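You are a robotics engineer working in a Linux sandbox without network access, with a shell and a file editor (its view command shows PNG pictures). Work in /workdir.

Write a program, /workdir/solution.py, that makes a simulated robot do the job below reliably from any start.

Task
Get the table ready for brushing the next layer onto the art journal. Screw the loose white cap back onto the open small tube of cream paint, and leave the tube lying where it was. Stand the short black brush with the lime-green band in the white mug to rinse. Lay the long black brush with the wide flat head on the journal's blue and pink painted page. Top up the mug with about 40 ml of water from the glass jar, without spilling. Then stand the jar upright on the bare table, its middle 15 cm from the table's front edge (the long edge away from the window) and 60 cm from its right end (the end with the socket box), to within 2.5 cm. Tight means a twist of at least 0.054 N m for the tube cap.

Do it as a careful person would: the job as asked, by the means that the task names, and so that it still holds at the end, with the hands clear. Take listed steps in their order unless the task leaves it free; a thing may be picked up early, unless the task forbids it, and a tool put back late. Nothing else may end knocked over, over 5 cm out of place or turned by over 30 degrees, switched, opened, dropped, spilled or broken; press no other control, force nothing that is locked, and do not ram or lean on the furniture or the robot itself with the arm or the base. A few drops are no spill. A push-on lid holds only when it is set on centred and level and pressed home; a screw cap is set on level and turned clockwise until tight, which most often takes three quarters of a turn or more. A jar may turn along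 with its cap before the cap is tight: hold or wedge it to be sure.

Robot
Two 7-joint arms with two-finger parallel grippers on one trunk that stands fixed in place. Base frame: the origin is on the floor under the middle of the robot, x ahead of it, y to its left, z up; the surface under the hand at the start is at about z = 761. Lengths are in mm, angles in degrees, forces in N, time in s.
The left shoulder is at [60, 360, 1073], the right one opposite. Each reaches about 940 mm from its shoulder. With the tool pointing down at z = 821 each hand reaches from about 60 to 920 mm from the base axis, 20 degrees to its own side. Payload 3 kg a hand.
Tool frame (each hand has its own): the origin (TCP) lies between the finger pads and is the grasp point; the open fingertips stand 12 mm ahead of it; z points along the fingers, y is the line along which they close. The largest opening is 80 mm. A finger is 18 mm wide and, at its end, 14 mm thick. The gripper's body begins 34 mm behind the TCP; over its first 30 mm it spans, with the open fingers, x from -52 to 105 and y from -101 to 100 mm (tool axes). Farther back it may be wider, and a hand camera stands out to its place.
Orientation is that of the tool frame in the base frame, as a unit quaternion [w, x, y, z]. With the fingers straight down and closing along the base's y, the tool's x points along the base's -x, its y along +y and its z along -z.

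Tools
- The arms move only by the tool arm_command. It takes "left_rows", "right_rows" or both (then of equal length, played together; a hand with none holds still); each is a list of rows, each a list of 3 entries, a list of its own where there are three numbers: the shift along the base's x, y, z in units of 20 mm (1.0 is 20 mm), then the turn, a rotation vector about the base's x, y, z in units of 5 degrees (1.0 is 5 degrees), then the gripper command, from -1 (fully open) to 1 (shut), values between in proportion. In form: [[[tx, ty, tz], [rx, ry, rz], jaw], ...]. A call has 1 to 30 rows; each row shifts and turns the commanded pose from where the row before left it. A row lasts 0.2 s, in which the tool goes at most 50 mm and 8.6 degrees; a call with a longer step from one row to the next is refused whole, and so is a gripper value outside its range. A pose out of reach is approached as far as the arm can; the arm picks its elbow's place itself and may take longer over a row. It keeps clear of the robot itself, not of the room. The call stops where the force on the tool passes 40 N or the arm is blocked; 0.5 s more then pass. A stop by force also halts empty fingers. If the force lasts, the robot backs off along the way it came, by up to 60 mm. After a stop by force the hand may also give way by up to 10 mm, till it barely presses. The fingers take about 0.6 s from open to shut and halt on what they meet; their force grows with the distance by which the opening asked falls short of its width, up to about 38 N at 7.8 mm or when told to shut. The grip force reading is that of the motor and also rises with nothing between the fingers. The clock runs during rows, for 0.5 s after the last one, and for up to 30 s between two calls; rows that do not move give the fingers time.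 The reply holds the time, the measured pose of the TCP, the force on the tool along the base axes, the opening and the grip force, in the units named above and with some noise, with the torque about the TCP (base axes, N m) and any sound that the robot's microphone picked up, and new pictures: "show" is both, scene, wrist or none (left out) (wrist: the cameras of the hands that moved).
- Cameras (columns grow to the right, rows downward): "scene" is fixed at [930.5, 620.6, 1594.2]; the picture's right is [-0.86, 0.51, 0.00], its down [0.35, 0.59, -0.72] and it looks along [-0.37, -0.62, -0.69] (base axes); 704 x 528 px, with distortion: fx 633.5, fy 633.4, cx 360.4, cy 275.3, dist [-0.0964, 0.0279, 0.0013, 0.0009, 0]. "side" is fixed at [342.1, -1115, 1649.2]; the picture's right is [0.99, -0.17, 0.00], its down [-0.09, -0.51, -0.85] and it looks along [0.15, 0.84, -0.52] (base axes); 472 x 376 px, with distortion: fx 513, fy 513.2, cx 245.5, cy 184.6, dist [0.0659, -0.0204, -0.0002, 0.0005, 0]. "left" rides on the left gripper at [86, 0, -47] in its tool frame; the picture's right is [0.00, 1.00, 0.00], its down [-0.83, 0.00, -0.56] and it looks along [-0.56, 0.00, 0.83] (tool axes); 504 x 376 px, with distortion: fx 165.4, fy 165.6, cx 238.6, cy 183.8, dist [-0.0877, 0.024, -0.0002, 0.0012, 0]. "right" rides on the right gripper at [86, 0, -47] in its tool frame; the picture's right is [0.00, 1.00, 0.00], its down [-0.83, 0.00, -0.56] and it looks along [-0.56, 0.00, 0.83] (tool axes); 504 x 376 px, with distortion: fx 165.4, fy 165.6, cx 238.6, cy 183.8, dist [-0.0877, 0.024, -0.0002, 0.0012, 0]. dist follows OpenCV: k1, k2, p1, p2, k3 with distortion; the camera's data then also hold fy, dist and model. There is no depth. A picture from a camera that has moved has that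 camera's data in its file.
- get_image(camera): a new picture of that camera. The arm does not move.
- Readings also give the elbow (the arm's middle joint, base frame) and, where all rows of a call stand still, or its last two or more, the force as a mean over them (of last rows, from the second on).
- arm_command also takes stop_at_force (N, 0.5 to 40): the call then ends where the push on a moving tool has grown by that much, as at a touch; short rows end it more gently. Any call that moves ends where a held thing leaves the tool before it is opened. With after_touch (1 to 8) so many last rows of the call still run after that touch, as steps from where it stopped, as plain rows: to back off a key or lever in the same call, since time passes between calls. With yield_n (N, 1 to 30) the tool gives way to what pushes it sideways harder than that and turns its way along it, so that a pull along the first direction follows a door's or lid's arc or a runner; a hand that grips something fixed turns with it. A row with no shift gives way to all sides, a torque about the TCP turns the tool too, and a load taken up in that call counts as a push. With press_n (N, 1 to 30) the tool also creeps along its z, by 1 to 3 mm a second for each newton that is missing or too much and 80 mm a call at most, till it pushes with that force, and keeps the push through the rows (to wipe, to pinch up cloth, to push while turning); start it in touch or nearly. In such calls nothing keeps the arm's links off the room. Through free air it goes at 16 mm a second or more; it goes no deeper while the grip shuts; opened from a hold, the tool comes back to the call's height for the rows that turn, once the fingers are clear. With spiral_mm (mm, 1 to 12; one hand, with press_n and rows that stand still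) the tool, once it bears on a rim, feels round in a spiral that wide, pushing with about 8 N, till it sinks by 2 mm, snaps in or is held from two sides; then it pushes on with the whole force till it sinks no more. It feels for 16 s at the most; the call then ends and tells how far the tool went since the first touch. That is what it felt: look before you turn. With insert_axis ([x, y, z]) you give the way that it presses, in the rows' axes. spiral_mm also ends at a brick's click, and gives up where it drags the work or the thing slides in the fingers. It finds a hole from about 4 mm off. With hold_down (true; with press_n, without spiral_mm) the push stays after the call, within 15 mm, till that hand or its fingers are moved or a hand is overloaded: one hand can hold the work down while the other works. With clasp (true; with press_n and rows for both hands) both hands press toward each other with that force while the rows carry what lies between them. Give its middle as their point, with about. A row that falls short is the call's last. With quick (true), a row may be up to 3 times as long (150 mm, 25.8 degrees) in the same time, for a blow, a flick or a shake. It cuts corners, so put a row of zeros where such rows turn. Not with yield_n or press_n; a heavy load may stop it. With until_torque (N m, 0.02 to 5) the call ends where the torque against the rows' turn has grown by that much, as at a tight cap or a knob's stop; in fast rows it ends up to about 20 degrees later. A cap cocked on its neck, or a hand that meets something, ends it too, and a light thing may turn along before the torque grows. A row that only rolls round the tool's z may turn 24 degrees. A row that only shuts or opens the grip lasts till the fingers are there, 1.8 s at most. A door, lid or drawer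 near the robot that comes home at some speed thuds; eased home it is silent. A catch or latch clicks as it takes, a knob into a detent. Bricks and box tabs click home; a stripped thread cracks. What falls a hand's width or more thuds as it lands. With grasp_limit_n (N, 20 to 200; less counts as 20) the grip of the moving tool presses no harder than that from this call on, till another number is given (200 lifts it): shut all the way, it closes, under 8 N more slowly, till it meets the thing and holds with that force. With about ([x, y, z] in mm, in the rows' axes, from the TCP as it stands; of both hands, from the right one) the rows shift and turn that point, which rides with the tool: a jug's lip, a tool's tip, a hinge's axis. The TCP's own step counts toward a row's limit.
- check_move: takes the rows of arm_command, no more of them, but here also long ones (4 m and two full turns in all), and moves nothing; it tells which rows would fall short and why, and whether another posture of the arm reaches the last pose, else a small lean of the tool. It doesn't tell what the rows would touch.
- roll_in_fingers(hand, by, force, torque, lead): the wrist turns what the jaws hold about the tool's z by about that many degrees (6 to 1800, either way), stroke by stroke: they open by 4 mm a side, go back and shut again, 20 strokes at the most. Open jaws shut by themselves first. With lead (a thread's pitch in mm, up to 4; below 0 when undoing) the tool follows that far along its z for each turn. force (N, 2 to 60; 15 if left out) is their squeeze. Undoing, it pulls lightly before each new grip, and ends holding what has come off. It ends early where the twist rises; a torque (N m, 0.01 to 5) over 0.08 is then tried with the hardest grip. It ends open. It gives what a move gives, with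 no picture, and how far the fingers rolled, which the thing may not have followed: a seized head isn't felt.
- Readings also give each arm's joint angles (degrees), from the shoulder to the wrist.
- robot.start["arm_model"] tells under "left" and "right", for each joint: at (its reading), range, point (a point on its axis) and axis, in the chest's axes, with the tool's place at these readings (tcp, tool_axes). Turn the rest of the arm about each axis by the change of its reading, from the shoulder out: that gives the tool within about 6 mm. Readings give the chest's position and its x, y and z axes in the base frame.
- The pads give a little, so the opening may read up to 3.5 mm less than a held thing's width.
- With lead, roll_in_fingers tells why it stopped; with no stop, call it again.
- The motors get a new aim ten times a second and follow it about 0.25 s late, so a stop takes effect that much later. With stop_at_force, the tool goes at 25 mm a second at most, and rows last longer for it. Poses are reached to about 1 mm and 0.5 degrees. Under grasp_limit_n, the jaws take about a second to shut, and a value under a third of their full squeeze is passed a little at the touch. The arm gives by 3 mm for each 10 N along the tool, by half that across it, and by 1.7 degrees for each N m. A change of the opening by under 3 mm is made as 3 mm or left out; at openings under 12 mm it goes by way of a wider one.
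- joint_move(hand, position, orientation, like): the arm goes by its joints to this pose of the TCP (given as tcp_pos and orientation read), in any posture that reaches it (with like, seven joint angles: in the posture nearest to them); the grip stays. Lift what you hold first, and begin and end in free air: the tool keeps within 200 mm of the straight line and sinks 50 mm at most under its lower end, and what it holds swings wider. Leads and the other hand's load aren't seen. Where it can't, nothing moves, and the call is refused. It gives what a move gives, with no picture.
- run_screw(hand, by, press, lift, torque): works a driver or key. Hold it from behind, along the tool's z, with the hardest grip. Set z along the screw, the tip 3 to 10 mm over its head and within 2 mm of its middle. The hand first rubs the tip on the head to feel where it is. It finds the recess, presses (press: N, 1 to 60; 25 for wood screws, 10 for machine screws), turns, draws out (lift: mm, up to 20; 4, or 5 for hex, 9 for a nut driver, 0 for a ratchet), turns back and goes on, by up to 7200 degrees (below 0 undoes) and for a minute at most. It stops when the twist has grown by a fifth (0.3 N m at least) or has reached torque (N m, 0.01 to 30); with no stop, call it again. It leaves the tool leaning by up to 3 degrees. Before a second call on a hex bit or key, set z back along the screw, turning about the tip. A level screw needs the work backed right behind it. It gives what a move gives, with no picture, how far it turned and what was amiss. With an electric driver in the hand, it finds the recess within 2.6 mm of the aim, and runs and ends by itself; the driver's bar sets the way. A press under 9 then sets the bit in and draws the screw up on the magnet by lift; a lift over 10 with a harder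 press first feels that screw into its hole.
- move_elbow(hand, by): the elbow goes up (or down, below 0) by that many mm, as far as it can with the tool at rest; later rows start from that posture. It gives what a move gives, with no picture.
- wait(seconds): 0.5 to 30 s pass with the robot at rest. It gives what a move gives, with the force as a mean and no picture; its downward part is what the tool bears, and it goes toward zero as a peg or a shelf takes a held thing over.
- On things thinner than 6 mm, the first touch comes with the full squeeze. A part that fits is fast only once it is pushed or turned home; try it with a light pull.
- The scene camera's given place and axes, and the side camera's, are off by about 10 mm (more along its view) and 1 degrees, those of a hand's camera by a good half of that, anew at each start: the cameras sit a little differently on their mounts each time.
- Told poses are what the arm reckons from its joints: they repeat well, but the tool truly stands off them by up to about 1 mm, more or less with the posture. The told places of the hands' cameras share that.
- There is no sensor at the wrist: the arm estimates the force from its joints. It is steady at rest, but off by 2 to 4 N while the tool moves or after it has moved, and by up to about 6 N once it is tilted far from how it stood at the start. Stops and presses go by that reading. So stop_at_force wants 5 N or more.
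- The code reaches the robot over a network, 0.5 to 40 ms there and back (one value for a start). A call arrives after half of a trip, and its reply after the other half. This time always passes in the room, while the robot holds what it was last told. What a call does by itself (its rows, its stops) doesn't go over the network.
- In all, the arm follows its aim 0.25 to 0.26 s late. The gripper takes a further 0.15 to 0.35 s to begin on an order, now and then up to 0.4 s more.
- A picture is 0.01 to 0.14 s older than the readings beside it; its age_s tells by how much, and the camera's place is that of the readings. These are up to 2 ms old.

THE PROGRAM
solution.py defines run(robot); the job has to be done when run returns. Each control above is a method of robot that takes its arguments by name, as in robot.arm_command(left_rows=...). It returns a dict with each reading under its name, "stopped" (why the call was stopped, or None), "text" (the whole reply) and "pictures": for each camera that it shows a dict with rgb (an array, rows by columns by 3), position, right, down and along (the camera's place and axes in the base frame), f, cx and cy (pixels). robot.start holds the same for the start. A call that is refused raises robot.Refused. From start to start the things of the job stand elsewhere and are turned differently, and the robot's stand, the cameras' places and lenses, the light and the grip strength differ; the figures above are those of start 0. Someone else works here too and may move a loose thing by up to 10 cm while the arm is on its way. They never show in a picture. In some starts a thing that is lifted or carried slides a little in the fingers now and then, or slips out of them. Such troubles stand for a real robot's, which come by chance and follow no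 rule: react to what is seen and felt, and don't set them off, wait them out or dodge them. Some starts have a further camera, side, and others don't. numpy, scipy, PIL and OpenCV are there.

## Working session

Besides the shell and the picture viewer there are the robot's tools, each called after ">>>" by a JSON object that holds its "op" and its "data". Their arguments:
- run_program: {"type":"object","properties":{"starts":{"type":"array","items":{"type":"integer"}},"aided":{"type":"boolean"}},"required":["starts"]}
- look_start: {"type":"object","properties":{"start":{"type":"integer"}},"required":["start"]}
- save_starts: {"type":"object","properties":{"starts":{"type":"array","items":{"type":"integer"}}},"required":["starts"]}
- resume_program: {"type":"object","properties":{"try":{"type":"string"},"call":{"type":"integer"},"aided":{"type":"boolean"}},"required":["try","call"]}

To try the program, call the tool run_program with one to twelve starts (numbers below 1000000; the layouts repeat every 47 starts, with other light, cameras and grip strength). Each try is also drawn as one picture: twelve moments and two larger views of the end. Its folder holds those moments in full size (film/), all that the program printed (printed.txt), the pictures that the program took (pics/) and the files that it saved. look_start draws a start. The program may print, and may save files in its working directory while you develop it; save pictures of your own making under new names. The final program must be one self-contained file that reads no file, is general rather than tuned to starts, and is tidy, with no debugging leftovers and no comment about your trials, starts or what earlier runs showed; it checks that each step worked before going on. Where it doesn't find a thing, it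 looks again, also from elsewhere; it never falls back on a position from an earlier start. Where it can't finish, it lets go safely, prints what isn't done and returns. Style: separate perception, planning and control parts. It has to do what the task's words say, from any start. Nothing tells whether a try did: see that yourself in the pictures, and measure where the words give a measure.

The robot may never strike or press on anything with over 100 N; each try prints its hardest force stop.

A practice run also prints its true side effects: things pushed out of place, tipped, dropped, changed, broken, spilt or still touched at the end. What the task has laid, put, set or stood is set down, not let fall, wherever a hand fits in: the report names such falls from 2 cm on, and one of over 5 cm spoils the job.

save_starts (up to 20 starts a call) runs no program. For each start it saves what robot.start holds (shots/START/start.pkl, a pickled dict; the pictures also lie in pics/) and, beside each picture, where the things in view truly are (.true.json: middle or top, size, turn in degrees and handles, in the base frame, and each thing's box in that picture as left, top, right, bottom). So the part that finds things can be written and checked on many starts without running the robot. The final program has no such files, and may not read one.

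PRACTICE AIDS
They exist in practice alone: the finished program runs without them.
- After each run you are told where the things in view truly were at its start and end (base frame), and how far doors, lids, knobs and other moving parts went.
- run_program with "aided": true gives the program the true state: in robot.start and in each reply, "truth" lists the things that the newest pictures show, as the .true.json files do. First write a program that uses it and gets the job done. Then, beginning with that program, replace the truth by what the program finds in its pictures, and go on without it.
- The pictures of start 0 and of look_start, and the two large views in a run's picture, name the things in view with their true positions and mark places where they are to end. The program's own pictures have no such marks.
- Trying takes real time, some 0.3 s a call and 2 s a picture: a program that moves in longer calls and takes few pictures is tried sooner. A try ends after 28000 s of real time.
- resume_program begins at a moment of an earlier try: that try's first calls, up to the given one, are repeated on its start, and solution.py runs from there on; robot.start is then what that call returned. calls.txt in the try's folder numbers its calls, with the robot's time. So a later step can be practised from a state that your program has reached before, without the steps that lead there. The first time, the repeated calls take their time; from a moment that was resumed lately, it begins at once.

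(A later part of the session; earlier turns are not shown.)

```bash
cd /workdir && sed -n 318,356p src/p4_control.py; cat dev/hooks.py; cat dev/x_touch.py; cat dev/sc.py; cat tmp/heads.py; ls dev
```

```text
    def confirm(self, name, expected, reach, views):
        """Checks that a thing that has been let go is seen where it should be."""
        self.scene.things[name] = expected
        if not self.sight.follow(name, views) or self.scene.things[name].distance(expected) > reach:
            raise Mishap(f"the {name} is not where it was put")

    # ---- the cap

    def cap_tube(self):
        scene, turner, holder = self.scene, self.hands["right"], self.hands["left"]
        if scene.capped:
            if scene.things["tube"].differs(self.tube_home, 12, 10):
                self.shift_tube_home()
            return
        if "tipped cap" in scene.things:
            self.lay_cap_flat()
        if scene.cap_upturned:
            self.turn_cap_over(turner, holder)
        if "cap" not in scene.things or scene.cap_upturned:
            raise Mishap("the cap does not lie with its hole down")
        if self.tube_home is not None and plan_tube_grip(holder.arm, scene) is None:
            self.shift_tube_home()
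        _, route = self.fetch("cap", lambda: plan_cap_grip(turner.arm, scene), 30, 38)
        turner.glide(route.poses["waiting"], shift=25.0)
        _, route = self.fetch("tube", lambda: plan_tube_grip(holder.arm, scene), 30, 46)
        turner.check_load()
        holder.glide(*(route.poses[stage] for stage in ("turned", "tipped", "shown")), shift=20.0, spin=5.0)
        self.set_cap_on_neck(turner, holder)
        self.screw_on(turner, holder)
        self.put_tube_home(holder)

    def lay_cap_flat(self):
        hand, route = self.fetch("tipped cap", lambda: plan_cap_laying(self.arms, self.scene), 30, 38)
        hand.glide(route.poses["tipped"], spin=4.0)
        hand.feel(shifted(route.poses["laid"], -UP * 3), slow=15)
        hand.open(70)
        hand.glide(route.poses["away"], shift=15.0)
        self.survey()


# ---- development hooks
import pickle,sys,time,traceback
TRUTH={}; SHOTS=[]; JOB=[]; NCALL=[0]; LOG=[]
WATCH=('small cream paint tube','lime-banded brush','wide flat brush','rinsing mug','water jar','art journal','cap')
class Spy:
    def __init__(s,robot):
        s.r=robot; s.start=robot.start; s.Refused=robot.Refused; s.note(robot.start)
    def note(s,r):
        for t in r.get('truth') or []:
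            n=t['name']
            if n=='tube cap': n='cap' if 33<max(t['size'])<40 and min(t['size'])>17 and sorted(t['size'])[1]>33 else 'othercap'
            o=TRUTH.get(n)
            if o and n in WATCH and JOB and np.linalg.norm(np.subtract(o['centre'],t['centre']))>12:
                d=[np.round(h.pose[:3,3]-o['centre']) for h in JOB[0].hands.values()]
                if all(np.linalg.norm(x)>30 or h.jaw<1 for x,h in zip(d,JOB[0].hands.values())) and all(h.jaw<1 for h in JOB[0].hands.values()): print('  MOVED',n,o['centre'],o['yaw'],'->',t['centre'],t['yaw'],'call',NCALL[0],'hands',*d)
            TRUTH[n]=t
    def __getattr__(s,n):
        f=getattr(s.r,n)
        def g(**k):
            NCALL[0]+=1; r=f(**k); s.note(r)
            LOG.append((NCALL[0],n,k,{a:b for a,b in r.items() if a not in('pictures',)}))
            for l in r['text'].split('\n'):
                if any(w in l for w in('sound','hear','thud','click','crack')): print('  SOUND',NCALL[0],l[:150])
            if r.get('stopped') and 'stop_at_force' not in k: print('  STOP',NCALL[0],n,r['stopped'])
            if n=='get_image':
                fr=sys._getframe(); names=[]
                while fr: names.append(fr.f_code.co_name); fr=fr.f_back
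                names=[x for x in names if x not in('g','_w','picture','look','<listcomp>','<lambda>')]
                h=JOB[0].hands.get(k['camera'])
                SHOTS.append(dict(call=NCALL[0],side=k['camera'],pic=r['pictures'][k['camera']],truth=r.get('truth'),where=names[:names.index('run')][::-1] if 'run' in names else names,
                    poses={a:b.pose for a,b in JOB[0].hands.items()},pose=h.pose if h else None,width=h.width if h else None,t=JOB[0].hands['left'].readings['t'],things=dict((a,(b.x,b.y,b.yaw)) for a,b in JOB[0].scene.things.items())))
            return r
        return g
_init=Job.__init__
def _i(self,robot): _init(self,robot); JOB.append(self)
Job.__init__=_i
_run=run
def run(robot):
    t0=time.process_time()
    try: _run(Spy(robot))
    except Exception: traceback.print_exc(limit=-3,file=sys.stdout)
    finally:
        pickle.dump(SHOTS,open('looks.pkl','wb')); pickle.dump(LOG,open('log.pkl','wb')); print('cpu',round(time.process_time()-t0))
import builtins
def print(*a,**k):
    with open('dbg.txt','a') as f: builtins.print(NCALL[0],*a,file=f)
    if not (a and 'dbg' in str(a[0])) or 'owed' in str(a[0]) or any(isinstance(x,str) and x in('moved','lost') for x in a): builtins.print(*a,**k)

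def _wrap(owner,name,tell):
    f=owner[name] if isinstance(owner,dict) else getattr(owner,name)
    def g(*a,**k):
        r=f(*a,**k)
        t=tell(r,*a,**k)
        if t is not None: print('  dbg',sys._getframe(1).f_code.co_name,name,*t)
        return r
    if isinstance(owner,dict): owner[name]=g
    else: setattr(owner,name,g)
_r=lambda x:None if x is None else np.round(np.array(x,float),1)
_G=globals()
_wrap(_G,'best_fit',lambda r,v,n,*a:(n,_r([r[0].x,r[0].y,r[0].yaw]),round(r[1],2)))
_wrap(_G,'find_neck',lambda r,v,g:(None if r is None else _r(r-g),))
_wrap(_G,'water_level',lambda r,*a:(_r(r),))
_wrap(_G,'find_held_jar',lambda r,v,h:(_r((r-h)[:3,3]),))
_wrap(_G,'brush_grip',lambda r,s,n,sh:(n,sh[0],_r(r[2][0])) if len(sh)==1 else None)
_wrap(Hand,'feel',lambda r,h,*a,**k:(h.side,_r(r)))
_wrap(Hand,'shut',lambda r,h,*a,**k:(h.side,h.width,h.reading('grip_force')))
_wrap(Hand,'call',lambda r,h,c,**k:(r['fingers rolled'],) if c=='roll_in_fingers' else None)
_wrap(Sight,'relocate',lambda r,s,n,*a:(n,r,s.scene.things[n]) if r in('moved','lost') else None)
_wj=Job.water_in_jar
def _w(self):
    v=_wj(self); print('  dbg owed',round(40-((self.first_volume or v)-v),1),round(v,1)); return v
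Job.water_in_jar=_w

def run(robot):
    readings=dict(robot.start)
    readings.setdefault('arm_model',pickle.load(open('/workdir/shots/0/start.pkl','rb'))['arm_model'])
    h=Hand(robot,readings,'left'); h.jaw=1.0
    B={}
    def tilt(tag):
        r=robot.get_image(camera='left')
        t=[t for t in r['truth'] if t['name']=='wide flat brush']
        if t: B.update(t[0])
        builtins.print(tag,[(x['centre'],x['yaw'],x['tilt']) for x in t],np.round(h.pose[:3,3],1),h.reading('ft_force'))
    tilt('first'); above=h.pose
    def spot(): return Spot(*(np.array(B['centre'][:2])+8*heading(B['yaw'])[:2]),B['yaw'])
    def touch(back,force):
        f=pose(spot().point(TABLE+PAGE_HEIGHT+4+12,115-back),above[:3,:3])
        h.glide(shifted(f,UP*26)); 
        left=h.feel(f,slow=20,force=force); tilt(f'touch {back} {force} left {left:.1f}')
        h.glide(shifted(f,UP*36),shift=10.); tilt('near')
    if B['tilt']<90:
        touch(25,8.0)
        if B['tilt']>5: touch(18,5.0)
        if B['tilt']>5: touch(18,8.0)
    else:
        for sign in (1,-1):
            s=spot(); across=heading(s.yaw+90)*sign
            f=pose(s.point(TABLE+PAGE_HEIGHT+8+12,-5)-9*across,tool_axes(s.yaw))
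            h.glide(shifted(f,UP*26)); left=h.feel(f,slow=20,force=5.0); tilt(f'on handle {left:.1f}')
            for k in range(3):
                rows=[[(across*1.0/20).tolist(),[0,0,0],1.0]]*12
                builtins.print(h.command(rows,press_n=4)); tilt('rolled')
            h.glide(shifted(h.pose,UP*30),shift=5.); tilt('off')
            touch(25,8.0)
import sys,pickle,os,time
os.environ['OMP_NUM_THREADS']='1'; os.environ['OPENBLAS_NUM_THREADS']='1'
src=''.join(open('/workdir/src/'+f).read() for f in 'p1_geometry.py p2a.py p2b.py p2c.py p2d.py p3_planning.py p4_control.py'.split())
exec(compile(src,'sol','exec'))
np.set_printoptions(linewidth=220,suppress=True,precision=1)
class _R: start=pickle.load(open('/workdir/shots/0/start.pkl','rb'))
arms=Job(_R()).arms
def scene_of(n):
    d=pickle.load(open(f'/workdir/tmp/scenes/{n}.pkl','rb'))
    s=Scene(things={k:Spot(*v) for k,v in d['things'].items() if k!='cap'},clutter=d['clutter'],jar_goal=Spot(*d['goal']),capped=True)
    return s
exec(open('/workdir/dev/sc.py').read())
import json,glob
from PIL import Image
MOUNT=pose([86,0,-47],Rotation.from_matrix(np.transpose([[0,1,0],[-0.8271,0,-0.5621],[-0.5621,0,0.8271]])).as_matrix())
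def load(d):
    cams={s:Camera() for s in SIDES}; P=[]
    for f in sorted(glob.glob(d+'/pics/*.json'),key=lambda f:int(os.path.basename(f).split('_')[0])):
        n,side=os.path.basename(f)[:-5].split('_')[:2]
        if side in SIDES and int(n)>0 and not f.endswith('true.json'): P.append((int(n),side,json.load(open(f)),f))
    def view(p,opening=80.):
        j=p[2]|{'rgb':np.array(Image.open(p[3][:-5]+'.png').convert('RGB'))}
        told=pose(j['position'],Rotation.from_matrix(np.transpose([j['right'],j['down'],j['along']])).as_matrix())
        return View(cams[p[1]],j,told@np.linalg.inv(MOUNT),opening)
    k=[i for i,p in enumerate(P) if p[0]<=48]
    vs=[view(P[i]) for i in k]; calibrate(vs); balance_colours(vs)
    return P,view,vs
if __name__=='__main__':
  import pickle
  from multiprocessing import Pool
  def one(d):
    P,view,vs=load(d)
    page=best_fit(vs,'page',spots_on_table(vs,'page',Sight.WORK_AREA,None,8),None)[0]
    z=[p[2]['position'][2] for p in P]
    i=next(i for i in range(len(P)-2) if abs(z[i+2]-(TABLE+JAR_HEIGHT+55))<3 and abs(z[i]-z[i+2]-10)<2.5 and abs(z[i+1]-z[i+2]-5)<2)
    a,b=view(P[i-5],24),view(P[i-4],0)
    out=[]
    for v in (a,b):
        spot,s=best_fit([v],'long brush',spots_on_table([v],'long brush',Grid.around(page,180,1.5),page,4),page)
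        out.append((v,spot,s))
    return d,page,out,P[i-5][3],P[i-4][3]
  with Pool(4) as p: R=p.map(one,sys.argv[2:])
  pickle.dump(R,open(sys.argv[1]+'.pkl','wb'))
  tiles=[]
  for d,page,out,fa,fb in R:
    row=[]
    for v,spot,s in out:
        pts=np.stack(np.meshgrid(np.arange(40,130,0.5),np.arange(-22,22,0.5),[6.+TABLE+PAGE_HEIGHT],indexing='ij'),-1)[:,:,0]
        c=v.colours(carried(frame_of(spot),pts.reshape(-1,3)).reshape(pts.shape))
        im=np.nan_to_num(np.exp(c)-12).clip(0,255).astype(np.uint8)[...,::-1].copy()
        row.append(im)
    t=np.hstack(row+[np.zeros((len(im),8,3),np.uint8)]); cv2.putText(t,d.split('/')[-1].replace('start',''),(2,14),0,0.5,(0,255,255),2); tiles.append(t)
  while len(tiles)%8: tiles.append(tiles[0]*0)
  cv2.imwrite(sys.argv[1]+'.png',np.vstack([np.hstack(tiles[i:i+8]) for i in range(0,len(tiles),8)]))
base.py
cam.py
grab.py
hooks.py
kin.py
pv.py
replay.py
sc.py
stub.py
truthscene.py
x_caponly.py
x_probe.py
x_rim.py
x_swing.py
x_touch.py
```

```bash
cd /workdir && ls runs/059_start160 runs/063_start160; cat runs/059_start160/printed.txt; cat runs/063_start160/printed.txt; cat runs/060_start160/printed.txt; sed -n 215,260p runs/059_start160/calls.txt | cut -c1-150; cat tmp/tilts.py
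```

```text
runs/059_start160:
calls.txt
film
film.png
pics
printed.txt
solution.py

runs/063_start160:
calls.txt
dbg.txt
film
film.png
pics
printed.txt
solution.py
trouble: the long brush slipped out of the fingers
all done
first [([683.0, 124.0, 776.0], -153.0, 156)] [591.6  80.5 902.9] [2.  0.5 0. ]
on handle 3.4 [([684.0, 123.0, 776.0], -153.0, 150)] [676.5 130.3 794.4] [1.2 1.4 1.7]
None
rolled [([687.0, 118.0, 777.0], -154.0, 120)] [682.4 119.7 794.3] [ 2.9 -1.2  4.9]
None
rolled [([689.0, 114.0, 777.0], -155.0, 120)] [688.1 109.1 794.2] [ 2.9 -0.5  3.8]
None
rolled [([694.0, 105.0, 777.0], -155.0, 120)] [694.   98.5 794. ] [0.3 2.2 5.2]
off [([693.0, 107.0, 776.0], -156.0, 154)] [693.9  97.8 823.9] [ 0.2 -0.7 -1.5]
touch 25 8.0 left 4.2 [([687.0, 119.0, 782.0], -145.0, 176)] [604.   67.  791.2] [1.8 1.1 1.7]
near [([689.0, 117.0, 776.0], -146.0, 149)] [603.7  67.4 822.5] [2.  0.4 1.9]
on handle 3.4 [([689.0, 117.0, 776.0], -146.0, 151)] [691.7 107.6 794.4] [ 1.2  0.3 -0.1]
None
rolled [([685.0, 122.0, 776.0], -148.0, 154)] [684.6 117.6 794.3] [ 2.  -2.4  2.6]
None
rolled [([680.0, 129.0, 776.0], -148.0, 155)] [677.  127.  794.3] [ 2.6 -2.3  5.2]
None
rolled [([676.0, 134.0, 776.0], -148.0, 155)] [670.1 136.2 794.3] [ 0.5 -2.8  3.9]
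off [([676.0, 134.0, 776.0], -148.0, 151)] [669.6 136.6 823.4] [ 2.9  0.  -0.9]
touch 25 8.0 left 4.1 [([669.0, 144.0, 782.0], -138.0, 175)] [593.4  82.  791.1] [3.9 0.7 3. ]
near [([673.0, 141.0, 776.0], -141.0, 151)] [592.6  81.7 822.7] [-0.5 -0.6  0.5]
first [([683.0, 124.0, 776.0], -153.0, 156)] [591.5  80.5 902.8] [2.  0.5 0. ]
[[ 8.800e-01  4.800e-01  0.000e+00  5.915e+02]
 [ 4.800e-01 -8.800e-01  0.000e+00  8.050e+01]
 [ 0.000e+00  0.000e+00 -1.000e+00  9.028e+02]
 [ 0.000e+00  0.000e+00  0.000e+00  1.000e+00]]
near [([683.0, 124.0, 776.0], -153.0, 156)] [591.2  79.9 812.6] [ 2.  -1.5  1.7]
down 3.8 [([678.0, 132.0, 782.0], -145.0, 176)] [591.6  80.3 790.6] [1.4 0.3 2.6]
up6 [([680.0, 131.0, 776.0], -145.0, 151)] [591.9  80.3 796.1] [ 2.5 -1.4 -0.7]
above [([680.0, 131.0, 776.0], -145.0, 151)] [590.9  81.4 903. ] [ 2.4 -1.9  0.1]
near [([680.0, 131.0, 776.0], -145.0, 151)] [591.3  79.9 812.5] [ 3.  -1.5  0.5]
down 4.8 [([673.0, 140.0, 778.0], -137.0, 178)] [591.6  79.8 791.6] [0.5 0.  3.3]
up6 [([675.0, 137.0, 776.0], -137.0, 151)] [591.4  79.6 796.8] [ 0.4 -1.2  0.1]
above [([675.0, 137.0, 776.0], -137.0, 151)] [591.5  80.6 903.4] [ 4.1  0.1 -1.5]
215 461.4 s wait
216 461.4 s get_image
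217 462.6 s arm_command
218 463.6 s wait
219 463.6 s get_image
220 465.4 s arm_command
221 468.6 s arm_command
222 470.5 s arm_command
223 471.5 s wait
224 471.6 s get_image
225 473.3 s arm_command
226 476.3 s arm_command
227 480.3 s joint_move
228 481.3 s wait
229 481.3 s get_image
230 483.1 s arm_command
231 484.1 s wait
232 484.1 s get_image
233 485.1 s arm_command
234 486.1 s wait
235 486.1 s get_image
236 486.9 s arm_command
237 489.0 s arm_command
238 491.9 s arm_command
239 493.5 s arm_command
240 494.4 s arm_command
241 495.4 s arm_command
242 496.4 s wait
243 496.4 s get_image
244 498.8 s arm_command
245 499.9 s joint_move
246 501.7 s arm_command
247 504.2 s arm_command
248 505.1 s arm_command
249 508.9 s arm_command
250 511.1 s arm_command
251 512.1 s wait
252 512.1 s get_image
253 514.9 s arm_command
254 518.7 s joint_move
255 522.6 s joint_move
256 523.7 s arm_command
257 524.7 s wait
258 524.8 s get_image
259 526.5 s arm_command
260 527.5 s wait
import pickle,glob,sys,numpy as np
for d in sys.argv[1:]:
    try: S=pickle.load(open(d+'/looks.pkl','rb'))
    except Exception as e: continue
    out=[]
    for s in S:
        if 'lay_long_brush' in s['where'] and s['truth']:
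            t=[t for t in s['truth'] if t['name']=='wide flat brush']
            out.append((s['where'][-1][:6],t[0]['tilt'] if t else None))
    fin=[t['tilt'] for s in S if s['truth'] for t in s['truth'] if t['name']=='wide flat brush']
    L=[s for s in S if s['where'][-1]=='lay_long_brush']
    info=''
    if L:
        p=L[-1]['pose']; b=L[-1]['things']['long brush']
        pitch=np.degrees(np.arccos(-p[2,2])); sw=(np.degrees(np.arctan2(p[1,1],p[0,1]))-90-b[2]+180)%360-180
        info=f"{L[-1]['side']} pitch {pitch:.0f} swerve {sw:.0f}"
    print(d[5:],' '.join(f'{b}' for a,b in out[-8:]),'| final',fin[-1] if fin else None,info)
```

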